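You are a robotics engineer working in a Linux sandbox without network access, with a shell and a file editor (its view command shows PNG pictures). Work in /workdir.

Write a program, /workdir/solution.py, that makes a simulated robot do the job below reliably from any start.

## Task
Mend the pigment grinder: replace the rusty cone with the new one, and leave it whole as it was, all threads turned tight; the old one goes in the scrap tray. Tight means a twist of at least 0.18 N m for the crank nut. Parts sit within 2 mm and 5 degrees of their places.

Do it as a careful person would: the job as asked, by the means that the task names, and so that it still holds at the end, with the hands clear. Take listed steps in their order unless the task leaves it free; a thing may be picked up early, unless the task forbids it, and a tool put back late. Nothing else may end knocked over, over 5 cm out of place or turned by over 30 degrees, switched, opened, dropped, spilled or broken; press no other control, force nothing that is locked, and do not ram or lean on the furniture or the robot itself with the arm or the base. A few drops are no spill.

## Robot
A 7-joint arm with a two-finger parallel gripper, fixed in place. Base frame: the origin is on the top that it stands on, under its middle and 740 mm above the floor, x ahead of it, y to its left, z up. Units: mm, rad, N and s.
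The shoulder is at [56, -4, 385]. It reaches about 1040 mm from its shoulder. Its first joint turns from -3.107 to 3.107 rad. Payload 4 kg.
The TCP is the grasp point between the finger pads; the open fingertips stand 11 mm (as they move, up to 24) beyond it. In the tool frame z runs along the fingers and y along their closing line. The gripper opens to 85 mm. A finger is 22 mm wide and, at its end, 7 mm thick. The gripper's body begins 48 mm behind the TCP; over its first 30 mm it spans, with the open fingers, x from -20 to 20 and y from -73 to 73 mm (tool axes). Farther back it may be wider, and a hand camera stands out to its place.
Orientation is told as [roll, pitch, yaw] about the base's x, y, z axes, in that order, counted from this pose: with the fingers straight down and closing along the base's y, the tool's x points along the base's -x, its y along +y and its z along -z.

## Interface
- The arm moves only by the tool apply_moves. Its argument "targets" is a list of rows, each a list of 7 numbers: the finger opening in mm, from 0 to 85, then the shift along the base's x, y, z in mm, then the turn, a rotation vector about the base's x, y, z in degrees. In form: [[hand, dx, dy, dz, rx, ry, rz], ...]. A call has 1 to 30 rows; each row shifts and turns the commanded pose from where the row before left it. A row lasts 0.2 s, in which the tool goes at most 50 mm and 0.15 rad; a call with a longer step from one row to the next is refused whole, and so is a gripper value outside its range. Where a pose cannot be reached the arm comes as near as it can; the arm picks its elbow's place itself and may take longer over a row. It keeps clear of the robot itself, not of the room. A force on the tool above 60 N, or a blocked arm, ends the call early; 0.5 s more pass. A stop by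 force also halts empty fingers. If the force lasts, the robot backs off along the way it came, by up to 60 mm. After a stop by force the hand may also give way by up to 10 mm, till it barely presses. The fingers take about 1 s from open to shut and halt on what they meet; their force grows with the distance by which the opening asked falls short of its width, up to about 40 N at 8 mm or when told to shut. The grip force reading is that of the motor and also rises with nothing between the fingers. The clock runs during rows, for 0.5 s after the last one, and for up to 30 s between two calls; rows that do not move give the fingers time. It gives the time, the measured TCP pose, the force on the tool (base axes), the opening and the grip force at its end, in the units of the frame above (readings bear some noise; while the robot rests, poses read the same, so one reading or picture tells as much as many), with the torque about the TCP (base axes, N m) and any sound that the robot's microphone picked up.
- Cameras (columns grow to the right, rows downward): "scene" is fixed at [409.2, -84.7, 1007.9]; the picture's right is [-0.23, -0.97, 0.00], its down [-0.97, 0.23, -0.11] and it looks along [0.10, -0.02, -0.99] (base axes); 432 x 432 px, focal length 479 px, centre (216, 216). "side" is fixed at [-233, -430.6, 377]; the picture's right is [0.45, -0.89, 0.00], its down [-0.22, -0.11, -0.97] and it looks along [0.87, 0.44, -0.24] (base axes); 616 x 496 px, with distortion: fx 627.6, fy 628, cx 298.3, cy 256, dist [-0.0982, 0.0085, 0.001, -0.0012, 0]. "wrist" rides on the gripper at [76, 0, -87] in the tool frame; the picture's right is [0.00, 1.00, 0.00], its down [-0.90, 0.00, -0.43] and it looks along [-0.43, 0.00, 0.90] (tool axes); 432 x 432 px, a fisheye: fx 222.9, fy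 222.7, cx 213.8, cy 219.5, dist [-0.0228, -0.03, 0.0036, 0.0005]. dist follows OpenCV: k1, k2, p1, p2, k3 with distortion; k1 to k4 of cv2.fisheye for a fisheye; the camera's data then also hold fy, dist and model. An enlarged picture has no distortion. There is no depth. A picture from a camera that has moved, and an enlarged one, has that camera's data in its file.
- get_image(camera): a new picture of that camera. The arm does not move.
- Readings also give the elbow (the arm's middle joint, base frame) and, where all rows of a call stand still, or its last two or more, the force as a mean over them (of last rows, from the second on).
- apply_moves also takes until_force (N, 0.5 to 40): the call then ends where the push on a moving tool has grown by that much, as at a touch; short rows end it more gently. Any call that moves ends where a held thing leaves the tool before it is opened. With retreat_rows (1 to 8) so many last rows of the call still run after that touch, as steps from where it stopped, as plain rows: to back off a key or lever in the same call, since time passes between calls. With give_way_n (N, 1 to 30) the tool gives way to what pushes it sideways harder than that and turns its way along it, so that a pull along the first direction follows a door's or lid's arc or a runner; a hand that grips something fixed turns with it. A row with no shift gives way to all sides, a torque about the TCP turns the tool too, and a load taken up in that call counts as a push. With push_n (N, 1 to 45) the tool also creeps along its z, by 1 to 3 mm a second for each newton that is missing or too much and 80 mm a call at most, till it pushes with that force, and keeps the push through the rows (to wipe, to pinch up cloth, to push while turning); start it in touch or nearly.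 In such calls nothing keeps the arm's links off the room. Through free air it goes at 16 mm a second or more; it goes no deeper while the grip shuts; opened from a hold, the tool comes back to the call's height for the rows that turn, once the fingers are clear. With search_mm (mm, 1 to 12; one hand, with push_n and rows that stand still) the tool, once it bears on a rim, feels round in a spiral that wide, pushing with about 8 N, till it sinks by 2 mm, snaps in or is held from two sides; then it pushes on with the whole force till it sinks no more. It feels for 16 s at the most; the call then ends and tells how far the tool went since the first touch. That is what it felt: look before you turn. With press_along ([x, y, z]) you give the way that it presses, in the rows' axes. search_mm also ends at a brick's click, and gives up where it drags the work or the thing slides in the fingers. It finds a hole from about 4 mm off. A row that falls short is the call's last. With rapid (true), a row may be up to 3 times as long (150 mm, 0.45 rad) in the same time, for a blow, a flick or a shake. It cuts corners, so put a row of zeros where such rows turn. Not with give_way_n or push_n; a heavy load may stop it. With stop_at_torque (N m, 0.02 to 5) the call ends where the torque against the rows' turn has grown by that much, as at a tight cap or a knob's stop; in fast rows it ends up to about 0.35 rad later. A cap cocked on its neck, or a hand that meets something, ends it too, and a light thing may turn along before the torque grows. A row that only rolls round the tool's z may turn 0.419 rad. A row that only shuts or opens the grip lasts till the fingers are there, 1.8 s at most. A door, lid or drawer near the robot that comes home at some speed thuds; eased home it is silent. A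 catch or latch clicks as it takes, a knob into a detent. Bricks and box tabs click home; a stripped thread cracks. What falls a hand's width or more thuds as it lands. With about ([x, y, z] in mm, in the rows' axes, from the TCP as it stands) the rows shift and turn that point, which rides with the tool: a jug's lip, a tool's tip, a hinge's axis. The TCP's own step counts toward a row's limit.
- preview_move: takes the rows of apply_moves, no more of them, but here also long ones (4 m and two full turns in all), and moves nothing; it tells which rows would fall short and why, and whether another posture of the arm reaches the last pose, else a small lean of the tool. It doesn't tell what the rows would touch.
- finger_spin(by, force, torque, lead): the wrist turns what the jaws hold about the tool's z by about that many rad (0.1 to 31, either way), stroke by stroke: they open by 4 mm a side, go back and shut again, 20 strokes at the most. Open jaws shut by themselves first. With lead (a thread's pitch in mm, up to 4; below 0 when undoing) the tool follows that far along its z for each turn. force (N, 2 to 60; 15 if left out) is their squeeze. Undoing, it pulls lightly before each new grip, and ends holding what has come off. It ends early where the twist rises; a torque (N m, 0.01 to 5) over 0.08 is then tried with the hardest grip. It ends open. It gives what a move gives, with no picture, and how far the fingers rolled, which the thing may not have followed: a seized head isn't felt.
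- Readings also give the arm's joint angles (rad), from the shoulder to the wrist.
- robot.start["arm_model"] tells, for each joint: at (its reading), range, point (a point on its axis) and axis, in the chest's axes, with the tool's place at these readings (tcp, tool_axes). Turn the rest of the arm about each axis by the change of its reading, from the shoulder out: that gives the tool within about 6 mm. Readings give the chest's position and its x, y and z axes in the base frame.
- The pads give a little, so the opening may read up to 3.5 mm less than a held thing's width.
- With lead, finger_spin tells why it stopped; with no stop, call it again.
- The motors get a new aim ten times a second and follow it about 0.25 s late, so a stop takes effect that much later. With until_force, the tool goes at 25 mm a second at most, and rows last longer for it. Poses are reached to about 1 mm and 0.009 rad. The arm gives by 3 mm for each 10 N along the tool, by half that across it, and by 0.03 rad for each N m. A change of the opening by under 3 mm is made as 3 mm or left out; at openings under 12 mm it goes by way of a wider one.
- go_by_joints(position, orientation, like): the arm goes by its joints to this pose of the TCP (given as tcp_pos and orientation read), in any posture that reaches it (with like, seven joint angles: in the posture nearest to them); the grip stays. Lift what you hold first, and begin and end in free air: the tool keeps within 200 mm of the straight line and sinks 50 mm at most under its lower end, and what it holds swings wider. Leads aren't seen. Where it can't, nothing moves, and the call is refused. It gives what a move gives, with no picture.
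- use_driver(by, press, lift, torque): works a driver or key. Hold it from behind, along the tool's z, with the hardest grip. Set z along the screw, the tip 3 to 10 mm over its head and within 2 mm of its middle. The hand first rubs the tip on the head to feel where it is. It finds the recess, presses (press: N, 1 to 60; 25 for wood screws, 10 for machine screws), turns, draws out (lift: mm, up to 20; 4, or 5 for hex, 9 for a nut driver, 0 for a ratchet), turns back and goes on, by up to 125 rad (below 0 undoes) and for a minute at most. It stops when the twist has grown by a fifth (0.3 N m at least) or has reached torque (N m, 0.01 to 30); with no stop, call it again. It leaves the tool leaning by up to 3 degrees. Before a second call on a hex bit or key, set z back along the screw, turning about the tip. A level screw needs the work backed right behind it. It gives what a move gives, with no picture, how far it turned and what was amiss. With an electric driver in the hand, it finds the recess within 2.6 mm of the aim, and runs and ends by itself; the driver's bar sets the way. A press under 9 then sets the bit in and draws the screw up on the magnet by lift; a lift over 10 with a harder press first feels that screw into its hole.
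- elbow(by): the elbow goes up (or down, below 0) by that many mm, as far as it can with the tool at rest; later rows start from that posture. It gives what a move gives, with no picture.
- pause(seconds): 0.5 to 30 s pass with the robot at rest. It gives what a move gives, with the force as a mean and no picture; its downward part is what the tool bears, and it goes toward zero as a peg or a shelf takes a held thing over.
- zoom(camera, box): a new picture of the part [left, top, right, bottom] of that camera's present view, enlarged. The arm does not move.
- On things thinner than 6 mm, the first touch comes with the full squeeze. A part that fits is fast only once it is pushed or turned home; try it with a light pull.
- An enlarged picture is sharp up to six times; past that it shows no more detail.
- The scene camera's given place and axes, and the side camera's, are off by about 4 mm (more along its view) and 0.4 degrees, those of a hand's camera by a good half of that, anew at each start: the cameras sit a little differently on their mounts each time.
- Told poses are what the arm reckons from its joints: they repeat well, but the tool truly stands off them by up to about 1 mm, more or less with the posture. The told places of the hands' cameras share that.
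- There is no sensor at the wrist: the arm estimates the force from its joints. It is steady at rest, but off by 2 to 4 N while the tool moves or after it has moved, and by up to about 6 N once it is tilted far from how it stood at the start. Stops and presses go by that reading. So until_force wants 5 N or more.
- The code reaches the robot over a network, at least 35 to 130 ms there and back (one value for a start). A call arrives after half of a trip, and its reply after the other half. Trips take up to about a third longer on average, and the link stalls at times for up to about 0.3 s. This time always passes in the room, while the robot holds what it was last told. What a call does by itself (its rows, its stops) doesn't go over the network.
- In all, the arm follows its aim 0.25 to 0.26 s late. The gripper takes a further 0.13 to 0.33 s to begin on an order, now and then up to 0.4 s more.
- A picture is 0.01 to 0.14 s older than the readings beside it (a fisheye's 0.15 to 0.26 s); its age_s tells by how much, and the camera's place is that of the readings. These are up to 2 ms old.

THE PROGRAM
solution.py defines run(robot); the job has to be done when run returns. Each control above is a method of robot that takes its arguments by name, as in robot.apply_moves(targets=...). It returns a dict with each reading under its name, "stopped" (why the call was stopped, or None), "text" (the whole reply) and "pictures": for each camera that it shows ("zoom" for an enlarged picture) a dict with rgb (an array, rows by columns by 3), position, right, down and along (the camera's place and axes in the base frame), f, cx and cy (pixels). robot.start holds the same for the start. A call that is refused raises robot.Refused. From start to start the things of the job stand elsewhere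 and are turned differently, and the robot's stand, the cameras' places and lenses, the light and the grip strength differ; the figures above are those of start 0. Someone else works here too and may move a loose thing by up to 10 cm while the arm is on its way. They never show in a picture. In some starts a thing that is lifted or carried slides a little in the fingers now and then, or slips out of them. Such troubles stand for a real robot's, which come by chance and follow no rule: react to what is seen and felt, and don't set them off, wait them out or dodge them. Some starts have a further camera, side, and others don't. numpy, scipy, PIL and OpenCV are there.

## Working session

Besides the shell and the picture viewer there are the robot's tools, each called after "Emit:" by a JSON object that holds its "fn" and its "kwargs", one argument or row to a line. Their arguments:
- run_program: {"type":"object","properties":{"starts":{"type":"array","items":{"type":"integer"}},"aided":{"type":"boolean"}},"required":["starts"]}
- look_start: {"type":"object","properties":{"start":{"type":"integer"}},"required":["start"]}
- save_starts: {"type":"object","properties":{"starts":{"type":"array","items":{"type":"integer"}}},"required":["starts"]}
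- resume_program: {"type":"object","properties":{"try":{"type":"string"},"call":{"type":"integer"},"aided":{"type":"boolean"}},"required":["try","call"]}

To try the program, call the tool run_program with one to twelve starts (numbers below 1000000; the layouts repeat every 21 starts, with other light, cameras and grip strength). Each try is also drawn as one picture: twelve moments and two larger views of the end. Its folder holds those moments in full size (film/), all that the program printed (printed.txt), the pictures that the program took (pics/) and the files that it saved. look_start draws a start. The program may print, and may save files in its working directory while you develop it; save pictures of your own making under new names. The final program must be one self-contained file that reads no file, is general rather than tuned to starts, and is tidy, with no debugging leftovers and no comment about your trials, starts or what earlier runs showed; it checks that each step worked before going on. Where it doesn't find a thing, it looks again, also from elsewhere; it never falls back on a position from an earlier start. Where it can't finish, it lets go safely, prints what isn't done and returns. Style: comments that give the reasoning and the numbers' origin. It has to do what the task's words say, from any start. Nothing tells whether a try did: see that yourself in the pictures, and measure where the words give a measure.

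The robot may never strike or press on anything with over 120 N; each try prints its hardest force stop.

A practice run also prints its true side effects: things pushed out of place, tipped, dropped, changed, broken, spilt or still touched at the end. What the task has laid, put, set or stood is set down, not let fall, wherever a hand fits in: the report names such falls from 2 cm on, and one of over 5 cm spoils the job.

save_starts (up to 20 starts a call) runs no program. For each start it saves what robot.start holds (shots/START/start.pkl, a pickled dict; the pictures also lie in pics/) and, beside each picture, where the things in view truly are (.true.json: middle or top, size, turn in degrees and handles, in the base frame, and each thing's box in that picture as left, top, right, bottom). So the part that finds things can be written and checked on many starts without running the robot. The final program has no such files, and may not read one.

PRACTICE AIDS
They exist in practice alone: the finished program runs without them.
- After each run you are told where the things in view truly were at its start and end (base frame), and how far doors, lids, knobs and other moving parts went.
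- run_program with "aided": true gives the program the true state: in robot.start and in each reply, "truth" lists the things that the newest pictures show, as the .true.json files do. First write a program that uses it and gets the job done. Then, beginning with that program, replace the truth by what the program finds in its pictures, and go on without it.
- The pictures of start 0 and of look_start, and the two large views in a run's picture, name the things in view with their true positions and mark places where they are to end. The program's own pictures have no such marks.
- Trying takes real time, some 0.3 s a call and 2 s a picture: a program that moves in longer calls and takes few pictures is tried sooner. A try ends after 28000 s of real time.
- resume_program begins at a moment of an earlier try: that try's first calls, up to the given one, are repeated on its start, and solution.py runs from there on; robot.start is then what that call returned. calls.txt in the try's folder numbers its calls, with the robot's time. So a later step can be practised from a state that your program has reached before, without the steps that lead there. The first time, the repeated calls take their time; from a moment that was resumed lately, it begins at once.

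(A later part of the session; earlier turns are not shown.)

```bash
cd /workdir; sed -n 1,620p solution.py
```

```text
"""Replace the rusty cone of the pigment grinder and leave the grinder whole and tight.

The grinder is a stack on one spindle: cone, hopper, cover, crank and nut. The program unscrews
the nut, lays the parts out on free bench, sets the rusty cone into the scrap tray and builds the
stack again round the new cone. Every part is found by matching its rims, which are circles of
known size, to the edges in the hand camera's pictures, and is looked at again before each grip.

Units are mm, rad, N and N m, in the base frame unless a comment says otherwise. The sizes of
the parts are measured from calibrated pictures of them.
"""
import cv2
import numpy as np
from scipy import ndimage
from scipy.optimize import least_squares
from scipy.spatial.transform import Rotation


class Mishap(Exception):
    """A step didn't work, but may after a new look."""


class Failure(Exception):
    """The job can't be finished."""


# ---------------------------------------------------------------------------------- geometry

UP = np.array([0.0, 0.0, 1.0])
FLAT = np.array([1.0, 1.0, 0.0])
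UPRIGHT = np.eye(3)


def turn(vector):
    return Rotation.from_rotvec(vector).as_matrix()


def wrap(angle):
    return (angle + np.pi) % (2 * np.pi) - np.pi


def way(angle):
    """The level unit vector at this angle from the base's x."""
    return np.stack([np.cos(angle), np.sin(angle), np.zeros_like(angle, float)], -1)


def length(vector):
    return np.linalg.norm(vector, axis=-1)


def tilt_of(axis):
    """The rotation vector that takes the vertical to this axis."""
    normal = np.cross(UP, axis)
    return normal / max(length(normal), 1e-9) * np.arctan2(length(normal), axis[2])


def yaw_of(axes):
    """Where the x of these axes points once their z is set vertical."""
    x = turn(-tilt_of(axes[:, 2] * np.sign(axes[2, 2]))) @ axes[:, 0]
    return np.arctan2(x[1], x[0])


def tool_axes(heading, tilt=(0, 0, 0)):
    """Fingers down, the camera's side towards the heading, and all that tilted."""
    return turn(tilt) @ turn(heading * UP) @ np.diag([1.0, -1.0, -1.0])


def grid(centre, half, step):
    line = np.arange(-round(half / step), round(half / step) + 1) * step
    x, y = np.meshgrid(line, line)
    return centre + np.stack([x, y, 0 * x], -1)


# ------------------------------------------------------------------------------------- parts
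# A shape is a list of edge points in the part's own axes (origin in the middle of its foot).
# Each row holds the point, the edge's direction there, and two normals that have to face the
# camera for the edge to show. A normal of zeros asks nothing.

NEAR, FAR = 1, -1


def rim(height, radius, side=0, count=48, flank=0.0):
    """A circle that shows all round or on one side, unless a flank of this slope hides it."""
    out = way((np.arange(count) + 0.5) * 2 * np.pi / count)
    return np.hstack([out * radius + UP * height, np.cross(UP, out), out * side + UP * flank / 4,
                      out * bool(flank) + UP * flank])


def straight(start, end, count=16):
    along = np.subtract(end, start) / length(np.subtract(end, start))
    return np.hstack([np.linspace(start, end, count), np.tile(along, (count, 1)),
                      np.zeros((count, 6))])


def shifted(shape, offset):
    return shape + np.r_[offset, np.zeros(9)]


def bore(height):
    """The 8.6 mm bore with its 1 mm chamfer."""
    return np.vstack([rim(height, 5.3, count=32), rim(height - 1, 4.3, FAR, 32)])


# Colours are (log red/green, log green/blue, log brightness) less those of the bench's wood,
# which takes out the light and the camera's colour cast. Each is a lowest and a highest triple.
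WOOD = (-0.10, -0.11, -0.65), (0.11, 0.14, 0.50)
RED = (0.20, -0.45, -1.40), (0.90, -0.05, -0.30)
BLUE = (-1.20, -1.30, -1.50), (-0.15, -0.38, 0.50)
BRASS = (-0.15, 0.18, -1.60), (0.40, 0.90, 0.60)
STEEL = (-0.45, -0.55, -0.55), (0.05, -0.12, 1.00)
GLINT = (-0.35, -0.55, 0.20), (-0.05, -0.20, 1.20)
BLACK = (-0.45, -0.55, -1.70), (0.10, -0.10, -0.35)
RUST = (0.03, -0.30, -1.50), (0.50, 0.10, -0.05)
BROWN = (0.03, -0.25, -1.30), (0.30, 0.12, 0.20)


class Part:
    """What a part looks like, how it is held, and where it is believed to be.

    face is a circle (height, radius) on which its colour shows; pinch is the height at which
    the pads' ends bear, and width its width there; seat is its foot's height in the grinder.
    """

    def __init__(self, name, shape, colour, face, top, radius, pinch, width, seat, lever=None):
        self.name, self.colour, self.face = name, colour, rim(*face)[:, :3]
        self.top, self.radius, self.pinch, self.width, self.seat = top, radius, pinch, width, seat
        self.round = np.vstack(shape)
        self.mouth = self.round[0, 2]  # the height of the bore's upper end
        self.lever = lever
        self.shape = np.vstack(shape + [lever]) if lever is not None else self.round
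        self.opening = min(width + 24, 80)
        self.foot, self.axes = None, UPRIGHT
        self.level = seat  # its foot's height while it is on the spindle
        self.home = 0.0    # the way that it points in the grinder
        self.lost = True

    def middle(self):
        level = (self.shape[:, :3].min(0) + self.shape[:, :3].max(0)) / 2 * FLAT
        return self.foot + self.axes @ (level + UP * self.top / 2)

    def extent(self):
        """The radius round its middle that a picture of it has to cover."""
        return 54 if self.lever is not None else np.hypot(self.radius, self.top / 2) + 12


KNOB = 61  # from the crank's bore to its knob
SPINDLE_TOP = 129
NUT_FREE = SPINDLE_TOP - 1.6  # the chamfers let the loose nut sink this far
SPINDLE_TIP = rim(SPINDLE_TOP, 3.1)
RECESS_TOP = 52  # the ring that takes the hopper
RECESS = np.vstack([rim(RECESS_TOP, 29.5, count=64), rim(RECESS_TOP, 33.2, count=32)])
BASE = np.vstack([straight(a + 11 * UP, b + 11 * UP) for a, b in (
    (way(k) * 51.6 - way(k + np.pi / 2) * 44, way(k) * 51.6 + way(k + np.pi / 2) * 44)
    for k in np.arange(4) * np.pi / 2)])


def make_parts():
    cone = [rim(34, 9.7), rim(33, 10.7, NEAR), bore(34), rim(8, 19.6, FAR, 64, 0.55),
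            rim(1.5, 19.9, NEAR, 64)]
    hopper = [rim(44, 27), rim(44, 25), rim(43, 28), rim(43, 24, FAR), rim(1, 24, FAR),
              rim(1, 28, NEAR)]
    cover = [rim(22, 11), bore(22), rim(11, 11, NEAR), rim(9, 28, FAR, 96), rim(6.5, 28, NEAR, 96)]
    lever = np.vstack([straight((16, y, 5), (48, y, 5)) for y in (-5.5, 5.5)]
                      + [shifted(rim(21.5, 8.6, count=24), (KNOB, 0, 0))])
    nut = [rim(17, 13), rim(16, 14), bore(17), rim(6, 14.1, NEAR)]
    return (Part('rusty cone', cone, RUST, (34, 7.5), 34, 20, 29, 22, 46),
            Part('new cone', cone, STEEL, (34, 7.5), 34, 20, 29, 22, 46),
            Part('hopper', hopper, BRASS, (44, 26), 44, 28, 30, 56, 46),
            Part('cover', cover, BLACK, (10, 19), 22, 28, 17, 22, 84),
            Part('crank', [rim(14, 11), bore(14)], STEEL, (14, 8), 30, 11, 7, 22, 106, lever),
            Part('nut', nut, BRASS, (17, 9), 17, 14, 11, 28, 120))


# A part that slips may land in another pose. Such a pose is a part with axes of its own, with a
# hull (its outermost points) and a roll: the turn about its x or y that takes its weight some
# 10 degrees past the balance, so that it settles upright, or in a pose nearer to that.

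class Overturned(Part):
    """A part that lies upside down."""

    def __init__(self, part, shape, face, pinch, roll=0.0, lever=None):
        top, width = shape[0][0, 2], 2 * part.radius
        super().__init__(part.name, shape, part.colour, (top, face), top, part.radius, pinch, width,
                         0, lever)
        self.hull = np.vstack([part.round, rim(0, face)])[:, :3] * [1, 1, -1] + UP * top
        self.roll, self.push = np.array([0, -roll, 0]), 0.0
        self.opening, self.lost = width + 14, False


def overturned_poses(part):
    """Upside down. A cone's tip is too small to stay on, and the hopper stops on its flank."""
    if part.name == 'nut':
        return [Overturned(part, [rim(17, 9), bore(17), rim(13, 9, NEAR), rim(11, 14)], 7, 6, 1.95)]
    if part.name == 'cover':
        shape = [rim(22, 22.3), bore(22), rim(21, 23.3), rim(16, 28, count=96)]
        return [Overturned(part, shape, 15, 7.5, 1.8)]
    if part.name == 'crank':
        lever = np.vstack([straight((13, y, 14), (66, y, 14), 22) for y in (-5.5, 5.5)]
                          + [straight((67, -4, 14), (67, 4, 14), 12)])
        return [Overturned(part, [rim(14, 11), bore(14)], 8, 7, lever=lever)]
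    return []


class Fallen(Part):
    """A part that has rolled over about its x and lies on the bench.

    Its new origin lies under the grip, and its new x is the hand's heading. The vectors given are
    in the part's first axes: its edges as seen from above, its hull, the vertical, the heading and
    the grip.
    """

    def __init__(self, name, colour, edges, hull, up, front, grip, width, roll=0.0, push=0.0):
        left = np.cross(up, front)
        axes = np.column_stack([np.cross(left, up), left, up])
        axes /= length(axes.T)
        hull = (np.vstack(hull)[:, :3] - grip) @ axes
        height = -hull[:, 2].min()
        rows = shifted(np.vstack(edges), np.negative(grip)).reshape(-1, 4, 3) @ axes
        shape = shifted(rows.reshape(-1, 12), UP * height)
        pinch = max(height - 7, 5.5)  # the fingers end 5 mm lower
        super().__init__(name, [shape], colour, (height, 3), 2 * height, width / 2, pinch, width, 0)
        self.opening = width + 14
        self.lever = shape  # every edge tells its direction
        self.least = 0.58  # the match it needs; paint beside a straight edge comes near that
        self.hull, self.roll, self.push = hull + UP * height, -roll * axes[0], push


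def end_edges(height, radius, outwards, up):
    """The rim of an end face: all of it if that faces up, else its upper half."""
    edge = rim(height, radius, count=24)
    return edge[(edge[:, 1] * up[1] > 0.27 * radius) | (up[2] * outwards > 0.3)]


def fallen_crank(angle):
    """On its side the crank is held by the knob. On its back, where the arm covers that, by the
    arm; it would then roll on to a leaning finger, so it is pushed over."""
    on_back, side = abs(angle) > 2.5, np.sign(angle)
    up = [0.24 if on_back else -0.08, np.sin(angle), np.cos(angle)]  # hub and knob both bear
    knob = [shifted(rim(height, radius), (KNOB, 0, 0)) for height, radius in ((24, 8.6), (30, 3))]
    hull = [rim(0, 11), rim(14, 11), *knob]
    edges = [end_edges(0, 11, -1, up), end_edges(14, 11, 1, up)]
    edges += [straight((14, 5.5 * side * y, z), (66, 5.5 * side * y, z), 20)
              for y, z in ((1, 0), (-1, 0) if on_back else (1, 5))]
    if on_back:
        edges += [rim(0, 5.3, count=12), straight((67, -4, 0), (67, 4, 0), 6)]
        return Fallen('crank', STEEL, edges, hull, up, way(0.0), (32, 0, 2.5), 11, push=27)
    edges.append(straight((KNOB - 3, 0, 30), (KNOB + 3, 0, 30), 4))
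    for x in (-1, 1):
        edges += [straight((11 * x, 0, 6), (11 * x, 0, 13), 5),
                  straight((KNOB + 5 * x, 0, 11), (KNOB + 8.2 * x, 0, 21), 8)]
    return Fallen('crank', BROWN, edges, hull, up, UP, (KNOB, 0, 23), 17, roll=0.8 * side)


def fallen_round(part, profile, angle, grip, roll, *marks):
    """A round part on its flank, from the heights and radii of that. It is held across."""
    up = [0, np.sin(angle), np.cos(angle)]
    edges = [end_edges(*profile[0], -1, up), end_edges(*profile[-1], 1, up), *marks]
    edges += [straight((r * x, 0, z + 1), (next_r * x, 0, next_z - 1), int(next_z - z) // 2)
              for (z, r), (next_z, next_r) in zip(profile, profile[1:]) for x in (-1, 1)]
    hull = [rim(*circle) for circle in profile]
    return Fallen(part.name, part.colour, edges, hull, up, UP, (0, 0, grip), 2 * part.radius, roll)


def fallen_poses(part):
    if part.name == 'crank':  # 1.44 is its side; at the other angles it leans on something
        angles = np.outer([1.05, 1.44, 1.85, 2.25], [-1, 1]).ravel()
        return [fallen_crank(angle) for angle in (np.pi, *angles)]
    if part.name == 'hopper':
        return [fallen_round(part, [(0, 28), (44, 28)], np.pi / 2, 22, 0.85)]
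    if part.name == 'nut':  # on its band, or on the edges of its band and its boss
        profile = [(0, 9), (4, 9), (6, 14), (17, 14)]
        return [fallen_round(part, profile, angle, 11, angle - 0.3) for angle in (np.pi / 2, 0.87)]
    if 'cone' in part.name:  # its foot faces up a little, and shows the bore
        profile = [(0, 19.2), (9, 19.7), (24, 11), (34, 10)]
        pose = fallen_round(part, profile, 1.9, 5, 1.3, rim(0, 5, count=12))
        if part.colour is STEEL:  # its outline mirrors the wood, but its flank glints
            pose.colour, pose.face, pose.least = GLINT, pose.face + (8, 0, 0), 0.33
        return [pose]
    return []  # the cover is too thin to stay on its edge


# ---------------------------------------------------------------------------------- pictures

GOOD_MATCH = 0.5  # a rim that is there scores 0.6 to 0.9, wood grain and paint below 0.4


def within(colours, limits):
    return ((colours >= limits[0]) & (colours <= limits[1])).all(-1)


class View:
    """A picture without distortion and the camera that took it."""

    def __init__(self, picture, correction=np.zeros(6), wood=None, hand=None):
        self.rgb = picture['rgb'].astype(np.float32)
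        self.focal = picture['f']
        self.centre = np.array([picture['cx'], picture['cy']]) - 0.5
        self.told = (np.array(picture['position'], float),
                     np.column_stack([picture['right'], picture['down'], picture['along']]))
        self.correct(correction)
        self.wood = self.wood_colour() if wood is None else wood
        self.hand = hand  # the tool's place, axes and finger gap
        self.fields = {}

    def correct(self, correction):
        """Shift and turn the told camera by six numbers in its own axes."""
        origin, axes = self.told
        self.origin, self.axes = origin + axes @ correction[:3], axes @ turn(correction[3:])

    def local(self, points):
        return (points - self.origin) @ self.axes

    def pixels(self, points):
        local = self.local(points)
        return self.focal * local[..., :2] / np.maximum(local[..., 2:], 1e-3) + self.centre

    def scale(self, point):
        """Pixels per mm at this point."""
        return self.focal / max(self.local(point)[2], 30)

    def shows(self, pixels):
        return ((pixels >= 2) & (pixels <= np.array(self.rgb.shape[1::-1]) - 3)).all(-1)

    @staticmethod
    def sample(image, pixels):
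        table = np.clip(pixels, -1e4, 1e4).reshape(-1, pixels.shape[-2], 2).astype(np.float32)
        values = cv2.remap(image, table, None, cv2.INTER_LINEAR, borderMode=cv2.BORDER_REPLICATE)
        return values.reshape(*pixels.shape[:-1], -1)

    def tints(self):
        log = np.log(cv2.GaussianBlur(self.rgb, (0, 0), 0.8) + 6)
        return np.dstack([log[..., 0] - log[..., 1], log[..., 1] - log[..., 2], log.mean(2)])

    def wood_colour(self):
        """The bench is by far the largest light orange thing in a wide picture."""
        tints = self.tints()
        orange = tints[within(tints, ((0.1, 0.29, 4.3), (0.55, 0.65, 6)))]
        return np.median(orange, 0) if len(orange) else np.array([0.27, 0.4, 4.8])

    def colours(self, points):
        """The colour at each point, relative to the wood; NaN outside the picture."""
        pixels = self.pixels(points)
        values = self.sample(self.tints(), pixels) - self.wood
        return np.where(self.shows(pixels)[..., None], values, np.nan)

    def smoothed(self, sigma):
        # The logarithm lets edges on the black cover count like those on bright steel.
        return cv2.GaussianBlur(np.log(self.rgb + 40), (0, 0), sigma)

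    def edge_field(self, sigma):
        """Edge direction as a complex number of twice the angle, of size 1 on a clear edge."""
        sigma = round(sigma, 1)
        if sigma not in self.fields:
            image = self.smoothed(sigma)
            dx, dy = (cv2.Sobel(image, -1, *order) * sigma / 8 for order in ((1, 0), (0, 1)))
            xx, yy, xy = (dx * dx).sum(2), (dy * dy).sum(2), (dx * dy).sum(2)
            self.fields[sigma] = (xx - yy + 2j * xy) / (xx + yy + 0.03 ** 2)  # 0.03: the grain
        return self.fields[sigma]

    def behind_fingers(self, points):
        """A finger is 22 mm wide, with its link as thick, and ends 20 mm beyond the TCP."""
        position, axes, gap = self.hand
        points, eye = (points - position) @ axes, (self.origin - position) @ axes
        share = (np.linspace(-15, 20, 8)[:, None] - eye[2]) / (points[:, 2] - eye[2])
        x, y, _ = abs(eye + share[..., None] * (points - eye)).T
        return ((share.T < 1) & (x < 11) & (y > gap / 2 + 1) & (y < gap / 2 + 22)).any(1)

    def outline(self, shape, foot, axes):
        """The shape's points that face the camera, their pixels, and their normals there."""
        points = foot + shape[:, :3] @ axes.T
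        sight = (self.origin - points) / length(self.origin - points)[:, None]
        facing = ~self.behind_fingers(points)
        for face in shape[:, 6:9], shape[:, 9:]:
            facing &= (((face @ axes.T) * sight).sum(1) > 0.08) | ~face.any(1)
        pixels = self.pixels(points)
        along = self.pixels(points + 0.1 * shape[:, 3:6] @ axes.T) - pixels
        normals = along[:, ::-1] * [1, -1] / np.maximum(length(along), 1e-9)[:, None]
        return shape[facing, :3], pixels[facing], normals[facing]

    def match(self, shape, feet, axes, blur=0.2):
        """For each foot, how well the picture's edges run along the shape's (-1 to 1)."""
        feet = np.reshape(feet, (-1, 3))
        field = self.edge_field(max(1.0, blur * self.scale(feet.mean(0))))
        points, _, normals = self.outline(shape, feet.mean(0), axes)
        wanted = (normals[:, 0] - 1j * normals[:, 1]) ** 2
        scores = []
        for some in np.array_split(feet, len(feet) // 4000 + 1):
            pixels = self.pixels(some[:, None] + points @ axes.T)
            shown = self.shows(pixels)
            index = np.rint(pixels * shown[..., None]).astype(int)
            scores.append(((field[index[..., 1], index[..., 0]] * wanted).real * shown).sum(1))
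        return np.concatenate(scores) / max(len(points), 1)

    def nearest_edges(self, pixels, normals, reach):
        """The edge next to each pixel along its normal, and how clear it is (0 to 1)."""
        steps = np.arange(-np.ceil(2 * reach + 2), np.ceil(2 * reach + 2) + 0.1, 0.5)
        lines = self.sample(self.smoothed(1.0), pixels[:, None] + steps[:, None] * normals[:, None])
        slope = length(lines[:, 2:] - lines[:, :-2])
        before, here, after, steps = slope[:, :-2], slope[:, 1:-1], slope[:, 2:], steps[2:-2]
        clear = (here > before) * (here >= after) * here ** 2 / (here ** 2 + 0.05 ** 2)
        best = np.arange(len(pixels)), (clear * np.exp(-0.5 * (steps / reach) ** 2)).argmax(1)
        bend = np.minimum(before - 2 * here + after, -1e-9)
        offset = steps[best[1]] + np.clip(0.25 * (before - after) / bend, -0.5, 0.5)[best]
        return pixels + offset[:, None] * normals, clear[best]


def refine(views, shape, foot, axes, lift=0.0, tilt=0.0, yaw=0.0):
    """Fit a pose to the edges. The foot is free to shift level; lift, tilt and yaw say by about
    how much it may change in those ways."""
    slack = np.array([3, 3, lift, tilt, tilt, yaw])
    change = np.zeros(6)

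    def pose(change):
        return foot + (change * slack)[:3], turn((change * slack)[3:]) @ axes

    def misses(change):
        at, held = pose(change)
        rows = [change]
        for view, points, edges, normals, clear, unit in seen:
            miss = ((view.pixels(at + points @ held.T) - edges) * normals).sum(1) / unit
            rows.append(np.sqrt(clear / 2) * miss / np.sqrt(1 + miss ** 2))  # outliers level off
        return np.concatenate(rows)

    for reach in (0.7, 0.4, 0.3, 0.25):  # mm; neighbouring rims lie 1 mm apart
        seen = []
        for view in views:
            points, pixels, normals = view.outline(shape, *pose(change))
            shown, span = view.shows(pixels), reach * view.scale(foot)
            if shown.any():
                edges, clear = view.nearest_edges(pixels[shown], normals[shown], max(1.0, span))
                unit = max(0.5, 0.4 * span)
                seen.append((view, points[shown], edges, normals[shown], clear, unit))
        change = least_squares(misses, change, method='lm').x
    return pose(change)


def best_place(view, shape, foot, axes, half):
    """The best matching foot within half mm of this one, at its height."""
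    for half, step in ((half, 0.8), (1.2, 0.3)):
        feet = grid(foot, half, step).reshape(-1, 3)
        foot = feet[view.match(shape, feet, axes, 0.8 * step).argmax()]
    return foot


def locate(view, shape, foot, axes, half):
    """The same, fitted to the edges."""
    return refine([view], shape, best_place(view, shape, foot, axes, half), axes)[0]


def best_yaw(view, shape, foot, yaws, axes=UPRIGHT):
    """The best matching of these turns about the shape's own z."""
    return max(axes @ turn(yaws[:, None] * UP), key=lambda held: view.match(shape, foot, held, 0.8))


def best_tilt(views, part, foot, axes, tilts):
    """The best matching of these tilts. They keep the mouth, the plainest feature, in place."""
    mouth = foot + axes[:, 2] * part.mouth
    poses = [(mouth - held[:, 2] * part.mouth, held) for held in turn(tilts) @ axes]
    # The mouth's own rims hardly change with the tilt, so only the others have a vote.
    shape = part.shape[length(part.shape[:, :3] - UP * part.mouth) > 13]
    return max(poses, key=lambda pose: sum(view.match(shape, *pose, 0.8)[0] for view in views))


def peaks(scores, places, count, apart):
    """The places of the highest local maxima, which lie at least so many cells apart."""
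    top = scores == ndimage.maximum_filter(scores, 2 * apart + 1)
    order = np.argsort(-scores[top])[:count]
    return list(zip(scores[top][order], places[top][order]))


def has_colour(view, part, foot, axes):
    colours = view.colours(foot + part.face @ axes.T)
    return within(colours, part.colour).mean() > 0.4


def candidates(view, part, centre, half):
    """Scores and poses in a wide picture at which this part may stand, upright or leaning."""
    feet = grid(centre, half, 1.5)
    stances = [UPRIGHT] + [turn(0.3 * way(k * np.pi / 3)) for k in range(6)]
    found = []
    for axes in stances:
        scores = view.match(part.round, feet, axes, 1.0).reshape(feet.shape[:2])
        for score, foot in peaks(scores, feet, 5, 8):
            if score > 0.3 and has_colour(view, part, foot, axes):
                foot, held = refine([view], part.round, foot, axes, tilt=0.1)
                if part.lever is not None:
                    held = best_yaw(view, part.lever, foot, np.arange(0, 2 * np.pi, 0.03))
                found.append((view.match(part.shape, foot, held)[0], foot, held))
        if found and max(entry[0] for entry in found) > 0.7:
            break
    return [entry for entry in found if entry[0] > GOOD_MATCH - 0.05]


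def measure(views, part):
    """Fit height and tilt to two close pictures, for a part may stand on the board, or its edge.
    Tells how well the worse of them matches."""
    sight = (views[0].origin - part.foot) / (views[0].origin - part.foot)[2]
    foot = best_place(views[0], part.shape, part.foot, part.axes, 10)
    feet = foot + np.arange(-12, 12, 0.5)[:, None] * sight  # all alike in the first picture
    foot = feet[views[1].match(part.shape, feet, part.axes, 0.6).argmax()]
    yaw = 0.05 * (part.lever is not None)
    foot, axes = refine(views, part.shape, foot, part.axes, 4, 0.15, yaw)
    foot, axes = foot + (axes[:, 2] - UP) * part.mouth, turn(UP * yaw_of(axes))
    upright = refine(views, part.shape, foot, axes, 4, 0, yaw)
    leaning = best_tilt(views, part, foot, axes, grid(np.zeros(3), 0.5, 0.04).reshape(-1, 3))
    for _ in range(2):
        leaning = refine(views, part.shape, *leaning, 4, 0.15, yaw)
    scores = [np.mean([view.match(part.shape, *pose) for view in views])
              for pose in (upright, leaning)]
    leans = scores[1] > scores[0] + 0.04  # more freedom always gains a little
    part.foot, part.axes = leaning if leans else upright
    if part.foot[2] < -4 or not any(has_colour(view, part, part.foot, part.axes) for view in views):
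        return 0.0
    feet = grid(part.foot, 0.9, 0.3)  # each picture shares the arm's error of up to 1 mm
    return min(view.match(part.shape, feet, part.axes).max() for view in views)


def find_fallen(view, part, feet):
    """The part as it lies, if it lies at one of these places."""
    stances = turn(np.arange(0, 2 * np.pi, 0.08)[:, None] * UP)
    best, most = None, 0
    for pose in fallen_poses(part):
        colours = view.colours(feet[:, None] + pose.face[::6])
        near = feet[(within(colours, pose.colour) & ~within(colours, WOOD)).mean(1) > 0.6]
        if len(near):
            scores = np.array([view.match(pose.shape, near, axes, 1.4) for axes in stances])
            stance, foot = np.unravel_index(scores.argmax(), scores.shape)
            foot = best_place(view, pose.shape, near[foot], stances[stance], 3)
            pose.foot, pose.axes = refine([view], pose.shape, foot, stances[stance], yaw=0.05)
            score = view.match(pose.shape, grid(pose.foot, 0.8, 0.4), pose.axes, 0.5).max()
            if score > max(most, pose.least):
                best, most = pose, score
    return best


def red_bases(view, centre, half):
    """Places where a dark red plate stands on wood. The leaflet's grinders stand on white."""
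    cells = grid(centre * FLAT + 15 * UP, half, 4.0)
    colours = view.colours(cells)
    distance = length(grid(np.zeros(3), 112, 4.0))

    def share(mask, region):
        return cv2.filter2D(mask.astype(np.float32), -1, region / region.sum())

    red = share(within(colours, RED), distance < 56)
    wood = share(within(colours, WOOD), (distance > 76) & (distance < 112))
    return [cell * FLAT for score, cell in peaks(red * wood, cells, 3, 15) if score > 0.06]


def blue_tray(view, centre, half):
    """The middle of a whole blue square of the tray's size (110 mm), or None."""
    cells = grid(centre * FLAT + 22 * UP, half, 2.0)  # just under its rim
    blue = ndimage.binary_closing(within(view.colours(cells), BLUE), iterations=2)
    labels, count = ndimage.label(ndimage.binary_opening(blue, iterations=1))
    for label in 1 + np.argsort(-np.bincount(labels.ravel())[1:])[:3]:
        middle, sides, _ = cv2.minAreaRect(cells[labels == label][:, :2].astype(np.float32))
        if 95 < min(sides) and max(sides) < 140:
            return np.array([*middle, 0.0])
    return None


class Bench:
    """A map of the bench top, from wide pictures taken at several places."""

    STEP = 3.0

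    def __init__(self, views, grinder):
        self.cells = grid(grinder, 510, self.STEP)
        colours = np.array([view.colours(self.cells) for view in views])
        wood = self.grown(within(colours, WOOD).any(0), -3)
        labels, _ = ndimage.label(wood)  # the leaflet's printed brass makes patches of 20 by 60 mm
        wood &= np.bincount(labels.ravel())[labels] * self.STEP ** 2 > 4000
        top = self.grown(wood, 21) | (length(self.cells - grinder) < 70)
        labels, _ = ndimage.label(self.grown(top, -18))
        top = ndimage.binary_fill_holes(labels == labels[self.index(grinder)])
        self.to_edge = self.distance(top) - self.distance(~top)
        # Paint lies flat, so it looks the same from two places; whatever stands up does not, even
        # if it is wooden. Paint differs by 0.04 at most, a block 24 mm high by 0.13 and more.
        self.to_thing = self.distance(self.parallax(colours[..., 2]) < 0.06)

    @staticmethod
    def parallax(maps):
        """How much the fine detail differs between the two maps of brightness that agree best."""
        blur = ndimage.gaussian_filter
        detail = [blur(image, 1) - blur(image, 5) for image in np.nan_to_num(maps)]
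        unseen = np.isnan(maps)
        return np.sqrt(np.min([blur((detail[a] - detail[b]) ** 2 + (unseen[a] | unseen[b]), 2)
                               for a in range(len(maps)) for b in range(a)], 0))

    def distance(self, mask):
        return ndimage.distance_transform_edt(np.pad(mask, 1))[1:-1, 1:-1] * self.STEP

    def grown(self, mask, by):
        return self.distance(mask) > -by if by < 0 else self.distance(~mask) <= by

    def forget(self, point, radius):
        near = length(self.cells - point * FLAT) < radius
        self.to_thing = self.distance((self.to_thing > 0) | near)

    def index(self, points):
        index = np.rint((points - self.cells[0, 0]) / self.STEP).astype(int)
        index = np.clip(index, 0, len(self.cells) - 1)
        return index[..., 1], index[..., 0]

    def inset(self, points):
        """How far inside the bench's edge and the leaflet's foot these points lie."""
        return self.to_edge[self.index(points)]

    def clearance(self, points):
        return np.minimum(self.inset(points), self.to_thing[self.index(points)])


# --------------------------------------------------------------------------------------- arm

WRIST = 310             # from the TCP back to the wrist joint
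WRIST_REACH = 258, 700  # radii round the first joint within which the wrist gets over the bench
HIGH_REACH = 260, 640   # the same for an upright hand that is up to 380 mm high
PAD_END = 18            # the pads bear this far beyond the TCP; the fingers end 5 mm further
# Balls (x, y, z from the pads' ends, radius) round the knuckles, the hand camera, the bar that
# stands out behind it, and the body.
HAND = ((0, 50, -70, 24), (0, -50, -70, 24), (80, 0, -118, 22), (66, 26, -172, 24),
```

```bash
cd /workdir; sed -n 768,1480p solution.py
```

```text
class Job:

    def __init__(self, robot):
        self.robot = robot
        self.arm = Arm(robot)
        self.parts = make_parts()
        self.rusty, self.new, self.hopper, self.cover, self.crank, self.nut = self.parts
        self.stack = [self.rusty, self.hopper, self.cover, self.crank, self.nut]  # on the spindle
        self.spindle = self.base_axes = self.tray = self.board = self.bench = None
        self.bad_spots, self.kept_free = [], []

    def steps(self):
        steps = [('find the grinder, the tray and the new cone', self.survey)]
        for part in (self.nut, self.crank, self.cover, self.hopper):
            steps.append((f'take off the {part.name}', lambda part=part: self.park(part)))
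        steps.append(('put the rusty cone into the scrap tray', self.scrap))
        for part in (self.new, self.hopper, self.cover, self.crank):
            steps.append((f'fit the {part.name}', lambda part=part: self.fit(part)))
        return steps + [('screw on the nut and tighten it', self.screw_on)]

    def attempt(self, step):
        """Every step starts from what it sees and holds, so it can simply be begun again."""
        for left in reversed(range(TRIES)):
            try:
                if left == TRIES // 2 and self.arm.held:  # a new grip may do better
                    self.clear_away()
                return step()
            except Mishap as mishap:
                if not left:
                    raise Failure(mishap)

    # ----- getting about

    def rise(self, height=TRAVEL_HEIGHT):
        arm = self.arm
        if arm.held:
            foot = arm.carried()[0]
            height = max(height, arm.position[2] - foot[2] + CARRY_HEIGHT)
            if length((foot - self.spindle) * FLAT) < 10 and foot[2] < SPINDLE_TOP + 3:
                self.draw_off(arm.held, foot[2])
        step = 25 if arm.held else 45
        if arm.aim[2] < height - 1 and not arm.move(arm.aim * FLAT + UP * height, step=step):
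            # Far out, or with the hand leaning, the arm runs out of reach on the way up.
            radius = np.clip(arm.radius(arm.aim), *HIGH_REACH)
            arm.move(arm.pivot + way(arm.azimuth(arm.aim)) * radius + UP * height,
                     tool_axes(yaw_of(arm.aim_axes)), step=step)

    def draw_off(self, part, level):
        """Slowly up the spindle: a part that sticks would lift the whole grinder."""
        arm = self.arm
        start = arm.aim
        if not arm.move(start + UP * (SPINDLE_TOP + 6 - level), step=5, until_force=15):
            arm.move(start, step=5, until_force=15)
            self.release()
            part.level = np.clip(level, part.seat, NUT_FREE - 0.5)
            self.stack.append(part)
            raise Mishap(f'the {part.name} sticks on the spindle')

    def travel(self, position, axes):
        """Go up, across and down, clear of what is on the bench. Tells whether it got there."""
        arm = self.arm
        self.rise(max(position[2], TRAVEL_HEIGHT))
        down = arm.aim[2] > position[2] + 1
        arm.move(position * FLAT + UP * arm.aim[2], axes, settle=not down)
        if down and length((arm.position - position) * FLAT) < 40:
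            arm.move(position, axes, settle=True)
        return length(arm.position - position) < 10

    def look_down(self, point, radius, height=SURVEY_HEIGHT):
        """A picture from nearly straight over a point; the camera is 76 mm ahead of the TCP."""
        arm = self.arm
        heading = arm.azimuth(point)
        place = arm.pivot + way(heading) * np.clip(arm.radius(point) - 50, *HIGH_REACH)
        self.travel(place + UP * height, tool_axes(heading))
        return arm.look(point, radius)

    # ----- finding things

    def survey(self):
        arm = self.arm
        self.rise(SURVEY_HEIGHT)
        self.find_grinder(self.grinder_guesses())
        self.calibrate()
        view = self.look_down(self.spindle + 60 * UP, 100, 260)
        self.base_axes = self.sight_base(view, np.arange(0, np.pi / 2, 0.02))
        foot = self.spindle + UP * self.crank.seat
        axes = best_yaw(view, self.crank.lever, foot, np.arange(0, 2 * np.pi, 0.02))
        _, axes = refine([view], self.crank.lever, foot, axes, yaw=0.05)
        if view.match(self.crank.lever, foot, axes, 0.5)[0] < GOOD_MATCH:
            raise Mishap("the crank's arm can't be made out")
        self.crank.axes, self.crank.home = axes, yaw_of(axes)
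        along = way(arm.azimuth(self.spindle))
        views = [self.look_down(arm.pivot + along * radius, 600) for radius in (660, 480, 300)]
        self.bench = Bench(views, self.spindle)
        trays = [blue_tray(view, self.spindle, 500) for view in views]
        self.tray = next((tray for tray in trays if tray is not None), None)
        if self.tray is None:
            self.find_tray()
        self.find(self.new)
        self.board = self.new.foot
        self.bench.forget(self.board, 45)  # the cone and its board are kept track of as discs
        self.kept_free = [self.free_spot(self.hopper)[0]]  # the widest grip has the first choice

    def grinder_guesses(self):
        """Where to look: what the scene camera shows, then all round the arm."""
        arm = self.arm
        rows, columns = self.robot.start['pictures']['scene']['rgb'].shape[:2]
        for _ in range(2):
            picture = self.robot.zoom(camera='scene', box=[0, 0, columns, rows])['pictures']['zoom']
            for place in red_bases(View(picture), arm.pivot, 800):
                if 200 < arm.radius(place) < 760:
                    yield place
            aside = way(np.clip(arm.azimuth(arm.aim) + 0.9, -2.5, 2.5))  # the arm may hide it
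            self.travel(arm.pivot + aside * 300 + UP * SURVEY_HEIGHT, arm.aim_axes)
        for azimuth in np.arange(-1.6, 2.5, 0.8):
            yield arm.pivot + way(azimuth) * 480

    def find_grinder(self, guesses):
        for guess in guesses:
            self.arm.wood = None
            wide = self.look_down(guess, 400)
            self.arm.wood = wide.wood
            for place in red_bases(wide, guess, 330):
                self.spindle = place
                if self.sight_grinder(self.look_down(place + 70 * UP, 90), 28):
                    return
        raise Failure('the grinder is nowhere to be seen')

    def stack_shape(self):
        """The rims on the spindle's axis that show from above as the stack now stands."""
        shown = [part for part in self.stack[-1:] + [self.cover] if part in self.stack]
        shape = [shifted(part.round, UP * part.level) for part in dict.fromkeys(shown)]
        if self.nut not in self.stack:
            shape.append(SPINDLE_TIP)
        if self.hopper not in self.stack:
            shape.append(RECESS)
        return np.vstack(shape)

    def sight_grinder(self, view, half=8):
        """Measure the spindle's place anew. Tells whether the grinder is about where it was."""
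        shape = self.stack_shape()
        foot = locate(view, shape, self.spindle, UPRIGHT, half)
        if view.match(shape, foot, UPRIGHT, 0.4)[0] < GOOD_MATCH - 0.15:  # parts hide each other
            return False
        if self.nut not in self.stack:  # the parts have play on it; its own tip has none
            tip = locate(view, SPINDLE_TIP, foot, UPRIGHT, 0.8)
            if view.match(SPINDLE_TIP, tip, UPRIGHT)[0] > GOOD_MATCH:
                foot = tip
        self.spindle = foot
        for part in self.stack:
            part.foot, part.lost = foot + UP * part.level, False
        return True

    def sight_base(self, view, yaws):
        axes = best_yaw(view, BASE, self.spindle, yaws)
        return refine([view], BASE, self.spindle, axes, yaw=0.03)[1]

    def calibrate(self):
        """The camera sits some mm off its told place, and a bore forgives under 2 mm. Seen from
        several sides and heights, the nut has to stay in one place at its known height."""
        arm, shape = self.arm, self.stack_shape()
        heading, sightings = arm.azimuth(self.spindle), []
        spread = np.array([2, 2, 4, 0.004, 0.004, 0.004, 10, 10, 0.6])  # camera, then grinder

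        def misses(unknown):
            values, rows = unknown * spread, [unknown]
            for view, seen in sightings:
                view.correct(values[:6])
                miss = view.local(top + values[6:]) - seen
                depth = miss @ seen / length(seen)
                # 0.4 mm across the line of sight, from the arm; along it, from the rims' size.
                rows.append((miss - depth * seen / length(seen)) / 0.4)
                rows.append([depth / (0.7 * (length(seen) / 150) ** 2)])
            return np.concatenate(rows)

        stations = (0, 250, 0), (70, 190, 0), (0, 175, 0), (0, 175, 2), (0, 175, -2)
        for back, height, swing in stations:
            top = self.spindle + UP * (self.nut.seat + self.nut.top)
            place = self.spindle - way(heading) * back + UP * height
            arm.move(place, tool_axes(heading + swing), settle=True)
            view = arm.look(top - 20 * UP, 48)
            feet = [best_place(view, shape, self.spindle + UP * lift, UPRIGHT, 8)
                    for lift in range(-6, 7, 3)]
            foot = feet[view.match(shape, feet, UPRIGHT).argmax()]
            foot, _ = refine([view], shape, foot, UPRIGHT, lift=4)
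            if view.match(shape, foot, UPRIGHT)[0] < GOOD_MATCH - 0.1:
                raise Mishap("the nut can't be made out")
            sightings.append((view, view.local(foot + UP * top[2])))
            values = least_squares(misses, np.zeros(9), loss='soft_l1').x * spread
            arm.correction, self.spindle = values[:6], (top + values[6:]) * FLAT
        for part in self.stack:
            part.foot = self.spindle + UP * part.seat

    def search_places(self, first):
        """Middles of pictures that cover the bench within reach, from this point outwards."""
        yield first
        arm, cells = self.arm, self.bench.cells[::5, ::5].reshape(-1, 3)
        ahead = (cells - arm.pivot) @ way(arm.azimuth(self.spindle))
        cells = cells[(self.bench.inset(cells) > 15) & (ahead > 80) & (arm.radius(cells) < 800)]
        cells = cells[abs(cells - first).max(1) > 110]
        while len(cells):
            nearest = cells[length(cells - first).argmin()]
            place = cells[length(cells - nearest) < 150].mean(0)
            yield place
            cells = cells[(abs(cells - place).max(1) > 110) & (length(cells - nearest) > 30)]

    def find_tray(self):
        for place in self.search_places(self.spindle if self.tray is None else self.tray):
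            self.tray = blue_tray(self.look_down(place, 260), place, 250)
            if self.tray is not None:
                return
        raise Failure('the scrap tray is nowhere to be seen')

    def lose(self, part):
        part.lost = True
        if part in self.stack:
            self.stack.remove(part)

    def find_on_spindle(self, part):
        """What falls over the spindle mostly slides down it, though not always all the way."""
        arm = self.arm
        self.travel(self.spindle + UP * 220, tool_axes(arm.azimuth(self.spindle)))
        view = arm.look(self.spindle + 110 * UP, 85)
        feet = self.spindle + np.arange(part.seat, SPINDLE_TOP + 1)[:, None] * UP
        part.foot, part.axes = feet[view.match(part.round, feet, UPRIGHT, 1.0).argmax()], UPRIGHT
        if part.lever is not None:
            part.axes = best_yaw(view, part.lever, part.foot, np.arange(0, 2 * np.pi, 0.03))
        # Rust on the red base and black round the spindle have faint rims.
        seen = measure(self.close_views(part), part) > GOOD_MATCH - 0.15
        if not seen or length((part.foot - self.spindle) * FLAT) > 8:
            return False
        part.level = part.seat if part.foot[2] < part.seat + 3 else part.foot[2]
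        part.lost = False
        self.stack.append(part)
        return True

    def find(self, part):
        """Look for a part where it was last, then all over the bench."""
        arm = self.arm
        if arm.held:  # standing it up was cut short
            self.clear_away()
        first = arm.aim * FLAT if part.foot is None else part.foot * FLAT
        rounds = [(self.search_places(first), SURVEY_HEIGHT + higher) for higher in (0, 40)]
        if part.foot is not None:
            if length(first - self.spindle) < 100 and self.find_on_spindle(part):
                return
            rounds.insert(0, ([first], SURVEY_HEIGHT))
        for places, height in rounds:
            searched = []
            for place in places:
                view = self.look_down(place, 150, height)
                searched.append((view, place))
                if self.seek_standing(part, view, place):
                    return
            for view, place in searched:
                self.seek_fallen(part, view, place)
        raise Failure(f'the {part.name} is nowhere to be seen in a way that it can be taken')

    def is_unclaimed(self, feet, part):
        """Whether these places lie on the bench and aren't those of another part."""
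        others = [other.foot for other in self.parts if other is not part and not other.lost]
        gaps = [length(feet - foot) - 20 for foot in others]
        return np.min([*gaps, self.bench.inset(feet) + 5, self.arm.radius(feet) - 125], 0) > 0

    def seek_standing(self, part, view, place):
        """Whether the picture shows the part upright. Upside down it looks much the same, so both
        poses are fitted to the same close pictures."""
        poses = [part] + overturned_poses(part)
        found = [entry for pose in poses for entry in candidates(view, pose, place + 3 * UP, 135)
                 if self.is_unclaimed(entry[1], part)]
        while found:
            _, foot, axes = max(found, key=lambda entry: entry[0])
            found = [entry for entry in found if length(entry[1] - foot) > 20]
            for pose in poses:
                pose.foot, pose.axes = foot, axes
            views = self.close_views(part)
            scores = [measure(views, pose) for pose in poses]
            if max(scores) > max(GOOD_MATCH, scores[0] + 0.06):  # the right one leads by over 0.1
                self.stand_up(part, poses[1])
            if scores[0] > GOOD_MATCH:
                part.lost = False
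                return True
        return False

    def seek_fallen(self, part, view, place):
        feet = grid(place, 135, 2.5).reshape(-1, 3)
        # The grinder's base and the leaflet's foot have the parts' colours too.
        feet = feet[(abs((feet - self.spindle) @ self.base_axes).max(1) > 57)
                    & (self.bench.inset(feet) > 6) & self.is_unclaimed(feet, part)]
        fallen = len(feet) and find_fallen(view, part, feet)
        if fallen:  # the leaflet shows the parts too, so the closer look stays above its height
            view = self.look_down(fallen.middle(), 70)
            fallen = find_fallen(view, part, grid(fallen.foot, 12, 1.0).reshape(-1, 3))
        if fallen:
< truncated lines 295-404 >
...g)]
        ahead = 0 if part.lever is None else way(heading + arm.twist())
        for at in feet, feet + ahead * KNOB / 2, feet + ahead * KNOB:
            gaps += [bench.clearance(at) - part.radius, self.gap_to_things(at, part) - part.radius]
        gaps = np.min(gaps, 0)
        if gaps.max() < 3:
            raise Failure(f'there is no room on the bench for the {part.name}')
        best = (np.minimum(gaps, 30) - 0.03 * length(feet - self.spindle)).argmax()
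        return feet[best], heading[best]

    def gap_in_air(self, points, ignore):
        """How far these points keep from the low things, from the leaflet, and from the stack,
        with 14 mm to spare: a touch there would unhook its parts."""
        heights = points[..., 2]
        low = np.minimum(self.gap_to_things(points, ignore), self.bench.clearance(points))
        return np.min([np.maximum(self.gap_to_stack(points), heights - 137) - 14,
                       np.maximum(low, heights - self.hopper.top),
                       self.bench.inset(points) + 0.36 * heights], 0)  # it leans back 96 in 265

    def leaning_spot(self, part, stance):
        """The foot at which the hand has room to lean like this, and its axes turned to suit."""
        arm, feet = self.arm, self.places_for(part)
        reach = part.opening / 2 + part.push + 4
        hand = np.array([(0, reach, 0, 12), (0, -reach, 0, 12), *HAND])
        circle = way(np.arange(6.0)) * part.radius
        stances, room = turn(np.arange(0, 2 * np.pi, 0.2)[:, None] * UP) @ stance, []
        for axes in stances:
            balls = feet + (hand[:, :3] @ axes.T + UP * part.pinch)[:, None]
            hull = (part.hull[::12] - UP * part.pinch) @ (axes @ arm.grasp[1]).T
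            # Once let go, it settles towards the side to which the hand leans.
            hull = np.vstack([hull, circle, circle - axes[:, 2] * part.radius]) * FLAT
            wrist = feet - axes[:, 2] * (WRIST + PAD_END)
            swing = abs(wrap(yaw_of(axes) - arm.azimuth(feet)))  # the lean adds to the last joint's
            room.append(np.min([*self.gap_in_air(balls, part) - hand[:, 3:],
                                *self.gap_in_air(feet + hull[:, None], part) - 5,
                                100 * (1.8 - swing),
                                self.bench.inset(feet) - 40,  # it has to be taken up again
                                self.bench.inset(wrist) - 70,  # with the forearm's end
                                arm.radius(wrist) - WRIST_REACH[0],
                                WRIST_REACH[1] - arm.radius(wrist)], 0))
        if np.max(room) < -20:  # the discs round the things on the bench are that generous
            raise Failure(f'there is no room on the bench to stand the {part.name} up')
        merit = np.minimum(room, 25) - 0.02 * length(feet - self.spindle)
        stance, foot = np.unravel_index(merit.argmax(), merit.shape)
        return feet[foot], stances[stance]

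    def approach(self, part):
        """The tool's axes and opening for taking a part: along its axis, turned to where there is
        room, and with the fingers less wide where there is little."""
        arm = self.arm
        azimuth = arm.azimuth(part.foot)
        tilt = arm.lean(part.foot, tilt_of(part.axes[:, 2]))
        if part.lever is not None:  # the fingers go on either side of the crank's arm
            swings = wrap(yaw_of(part.axes) - azimuth + np.array([0, np.pi]))
        elif part in self.stack or length(tilt - tilt_of(part.axes[:, 2])) > 0.03:
            swings = np.zeros(1)  # flat pads allow a lean only about their closing line
        else:
            swings = np.arange(-2.5, 2.6, 0.25)
        for opening in part.opening, part.width + 9:
            gaps = np.minimum(self.room(part, part.foot, azimuth + swings, opening), 15)
            if part in self.stack or gaps.max() > 0:
                break
        best = (gaps * (part not in self.stack) - 2 * abs(swings)).argmax()
        return tool_axes(azimuth + swings[best], tilt), opening

    # ----- handling

    def pick(self, part):
        """Take a part, looking again at each stage of the way down: it may have been moved."""
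        arm = self.arm
        if arm.held is part:
            return
        if part.lost:
            self.find(part)
        if part in self.stack:
            self.hover_over_grinder()
        axes, opening = self.approach(part)
        arm.opening = opening

        def grip_point():
            return part.foot + part.axes[:, 2] * part.pinch - axes[:, 2] * PAD_END

        clear = part.top - part.pinch + 5  # from here up the fingertips are over the part
        for stage, lift in enumerate((clear + 35, clear + 6, 0)):
            was = part.foot
            place = grip_point() - axes[:, 2] * lift
            if stage == 0:
                arrived = self.travel(place, axes)
            else:
                arrived = arm.move(place, step=5, settle=True, until_force=12)
            seen = self.sight(part)
            if not seen or (stage and length(part.foot - was) > 3) or not arrived:
                if not seen:
                    self.lose(part)
                arm.move(arm.aim - axes[:, 2] * 30)
                raise Mishap(f"the {part.name} isn't where it was" if arrived else
                             f"the hand can't get at the {part.name}")
        self.grip(part)
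        self.take_up(part)

    def grip(self, part):
        arm, opening = self.arm, self.arm.opening
        arm.fingers(max(part.width - 12, 0))  # 8 mm short of the width gives the full squeeze
        if abs(arm.gap - part.width + 1) > 3:
            arm.fingers(opening)
            self.lose(part)
            raise Mishap(f"the fingers didn't close on the {part.name}")

    def take_up(self, part):
        """Measure the gripped part while its height is still known, and lift it clear."""
        arm = self.arm
        self.sight(part, 3)
        arm.hold(part)
        if part in self.stack:
            self.stack.remove(part)
        self.rise()

    def hover_over_grinder(self):
        """Measure the spindle's place from close by, in the posture that will work on it."""
        arm = self.arm
        heading = arm.azimuth(self.spindle)
        height = TRAVEL_HEIGHT + (arm.held.top if arm.held else 0)
        self.travel(self.spindle - way(heading) * 40 + UP * height, tool_axes(heading))
        if not self.sight_grinder(arm.look(self.spindle + 105 * UP, 55)):
            self.follow_grinder()

    def follow_grinder(self):
        """Find the grinder anew. If it has been turned, the parts' directions turn with it."""
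        self.find_grinder([self.spindle] + list(self.search_places(self.spindle)))
        view = self.look_down(self.spindle + 30 * UP, 100, 260)
        axes = self.sight_base(view, yaw_of(self.base_axes) + np.arange(-0.78, 0.78, 0.02))
        change = axes @ self.base_axes.T
        if abs(yaw_of(change)) > 0.05:  # less is the error of measuring
            self.base_axes = axes
            for part in self.parts:
                part.home += yaw_of(change)
                part.axes = change @ part.axes if part in self.stack else part.axes
        raise Mishap("the grinder isn't where it was")

    def upright_axes(self, heading):
        """The tool's axes at about this heading with which the held part is upright."""
        axes = tool_axes(heading)
        return turn(-tilt_of(axes @ self.arm.grasp[1][:, 2])) @ axes

    def lower(self, foot):
        """Lower the held part till it bears, and tell how far above this place that is."""
        arm = self.arm
        for force in (TOUCH, TOUCH + 3):  # the first stop may be no more than a wrong reading
            touched = not arm.carry(foot - 7 * UP, step=2.5, until_force=force)
            above = arm.carried()[0][2] - foot[2]
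            if above < 1.5:
                break
        if touched and above > 3:
            self.sight_held(slid=True)
        return arm.carried()[0][2] - foot[2] if touched else -np.inf

    def release(self):
        arm, part = self.arm, self.arm.held
        part.foot, part.axes = arm.carried()
        arm.held = None
        arm.fingers(part.opening)
        arm.move(arm.aim - arm.aim_axes[:, 2] * 50, settle=True)

    def set_down(self, foot, axes):
        """Set the held part down on a level surface and check that it stands there."""
        arm, part = self.arm, self.arm.held
        self.rise()
        arm.carry(foot * FLAT + UP * CARRY_HEIGHT, axes)
        arm.carry(foot + 40 * UP, settle=True)
        self.sight_held()
        arm.carry(foot + 6 * UP, step=5, until_force=TOUCH)
        if not -4 < self.lower(foot) < 6:  # the lowest thing in the way, the board, is 8 mm high
            self.bad_spots.append(foot)
            raise Mishap(f"the {part.name} didn't come to bear where it should")
        self.release()
        part.foot, part.axes = part.foot * FLAT + UP * foot[2], turn(UP * yaw_of(part.axes))
        part.lost = not self.sight(part)

    # ----- standing a part up

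    def stand_up(self, part, pose):
        """Bring a part from this pose to a better one, in which it has to be found anew."""
        try:
            if isinstance(pose, Fallen):
                self.take_fallen(pose)
            else:
                self.pick(pose)
            if pose.roll.any() or pose.push:
                if length(pose.roll) > LEAN:
                    self.grip_leaning(pose)
                self.roll_over(pose)
            else:  # the crank may have been propped up; on free bench it can be pushed over
                self.lay_on_back(pose)
        finally:
            part.foot = pose.foot
        if not pose.roll.any() and not pose.push:
            self.seek_fallen(part, self.look_down(pose.middle(), 150), pose.foot)
        raise Mishap(f'the {part.name} had fallen over')

    def lay_on_back(self, crank):
        """Hub and knob both bear when its arm rises by 0.24."""
        foot, heading = self.free_spot(crank)
        slope = turn(-0.24 * way(heading + self.arm.twist() + np.pi / 2))
        self.set_down(foot + 2 * UP, slope @ self.upright_axes(heading))

    def take_fallen(self, part):
        arm = self.arm
        axes, arm.opening = self.approach(part)
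        place = part.foot + UP * part.pinch - axes[:, 2] * PAD_END
        if self.travel(place - axes[:, 2] * TRAVEL_HEIGHT, axes):
            arm.move(place, step=5, settle=True, until_force=12)  # it may lie close to something
        if length(arm.position - place) > 6:
            arm.move(arm.aim - axes[:, 2] * 30)
            raise Mishap(f"the hand can't get at the {part.name}")
        self.grip(part)
        arm.hold(part)
        if part.name == 'hopper':  # it could be stood on either end
            top = arm.axes[:, 0] * (1 if self.faces_chamfer(part.middle()) else -1)
            part.roll *= np.sign(top @ part.axes[:, 0])
        self.rise()

    def faces_chamfer(self, middle):
        """Whether the lying hopper turns its top to the camera: only that is chamfered inside."""
        axes = self.arm.axes @ turn([0, np.pi / 2, 0])
        end = middle + axes[:, 2] * self.hopper.top / 2
        view = self.arm.look(end, 38)
        scores = []
        for inner in [rim(0, 25), rim(-1, 24)], [rim(0, 24)]:
            shape = np.vstack([rim(0, 27), rim(-1, 28, NEAR), *inner])
            pose = refine([view], shape, best_place(view, shape, end, axes, 4), axes, 2, 0.03)
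            scores.append(view.match(shape, *pose)[0])
        return scores[0] > scores[1]

    def lean_over(self, foot, axes):
        """The hand leans and rights itself high up. Low down the wrist is nearly straight, so the
        arm would swing its elbow out instead. It goes gently: a round knob is a poor hold."""
        arm, level = self.arm, tool_axes(yaw_of(axes))
        self.rise()
        arm.move(foot + UP * arm.aim[2], level, step=20)
        for height, stance in (LEAN_HEIGHT, level), (LEAN_HEIGHT, axes), (75, axes):
            arm.move(foot + UP * height - stance[:, 2] * PAD_END, stance, step=20)

    def straighten(self):
        self.rise(LEAN_HEIGHT)
        self.arm.move(self.arm.aim, tool_axes(yaw_of(self.arm.aim_axes)))

    def grip_leaning(self, part):
        """A roll longer than the hand can lean starts from a lean the other way, camera up."""
        arm = self.arm
        foot, axes = self.leaning_spot(part, tool_axes(0, [0, LEAN - length(part.roll), 0]))
        heading = yaw_of(axes)  # the part's x has to point against it
        turned = 0 if part.lever is None else np.pi - arm.twist()
        arm.carry(foot + UP * CARRY_HEIGHT, self.upright_axes(heading + turned))
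        arm.carry(foot + 40 * UP)
        arm.carry(foot + 6 * UP, step=5, until_force=TOUCH)
        self.lower(foot)
        self.release()
        part.foot, part.axes = foot, turn(UP * (heading + np.pi))
        self.lean_over(foot, axes)
        # The lower half of the pads bears, which keeps the fingers' corners off the bench.
        place = foot + UP * (part.pinch + 7) - axes @ [-3, 0, PAD_END - 4]
        arm.move(place, step=4, settle=True, until_force=12)
        try:
            if length(arm.position - place) > 6:
                self.bad_spots.append(foot)
                raise Mishap(f"the leaning hand can't get at the {part.name}")
            self.grip(part)
            arm.hold(part)
        finally:
            self.straighten()

    def roll_over(self, part):
        """Take a part to free bench, turn it past its balance and let it settle."""
        arm = self.arm
        part.foot, leaning = self.leaning_spot(part, turn(part.roll) @ arm.grasp[1].T)
        self.lean_over(part.foot, leaning)
        at, axes = arm.carried()
        lowest = at[2] + (part.hull @ axes[2]).min()
        arm.move(arm.aim - UP * (lowest - 1), step=4, until_force=TOUCH)
        arm.held = None
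        arm.fingers(part.opening)
        arm.move(arm.aim + arm.aim_axes[:, 1] * part.push, step=4, until_force=12)
        self.straighten()

    # ----- taking apart and putting together

    def park(self, part):
        if part is self.nut and part in self.stack:
            self.unscrew()
        self.pick(part)
        foot, heading = self.free_spot(part)
        self.set_down(foot, self.upright_axes(heading))

    def scrap(self):
        arm = self.arm
        self.pick(self.rusty)
        view = self.look_down(self.tray - way(arm.azimuth(self.tray)) * 10, 170, 230)
        tray = blue_tray(view, self.tray, 160)
        if tray is None:
            self.find_tray()
        else:
            self.tray = tray
        floor = self.tray + 4 * UP
        self.set_down(floor, tool_axes(arm.azimuth(floor), arm.lean(floor)))
        if not self.rusty.lost:
            view = arm.look(self.rusty.middle(), 60)
            if within(view.colours(self.rusty.foot + rim(0, 27)[:, :3]), BLUE).mean() > 0.4:
                return
        raise Mishap("the rusty cone isn't in the tray")
```

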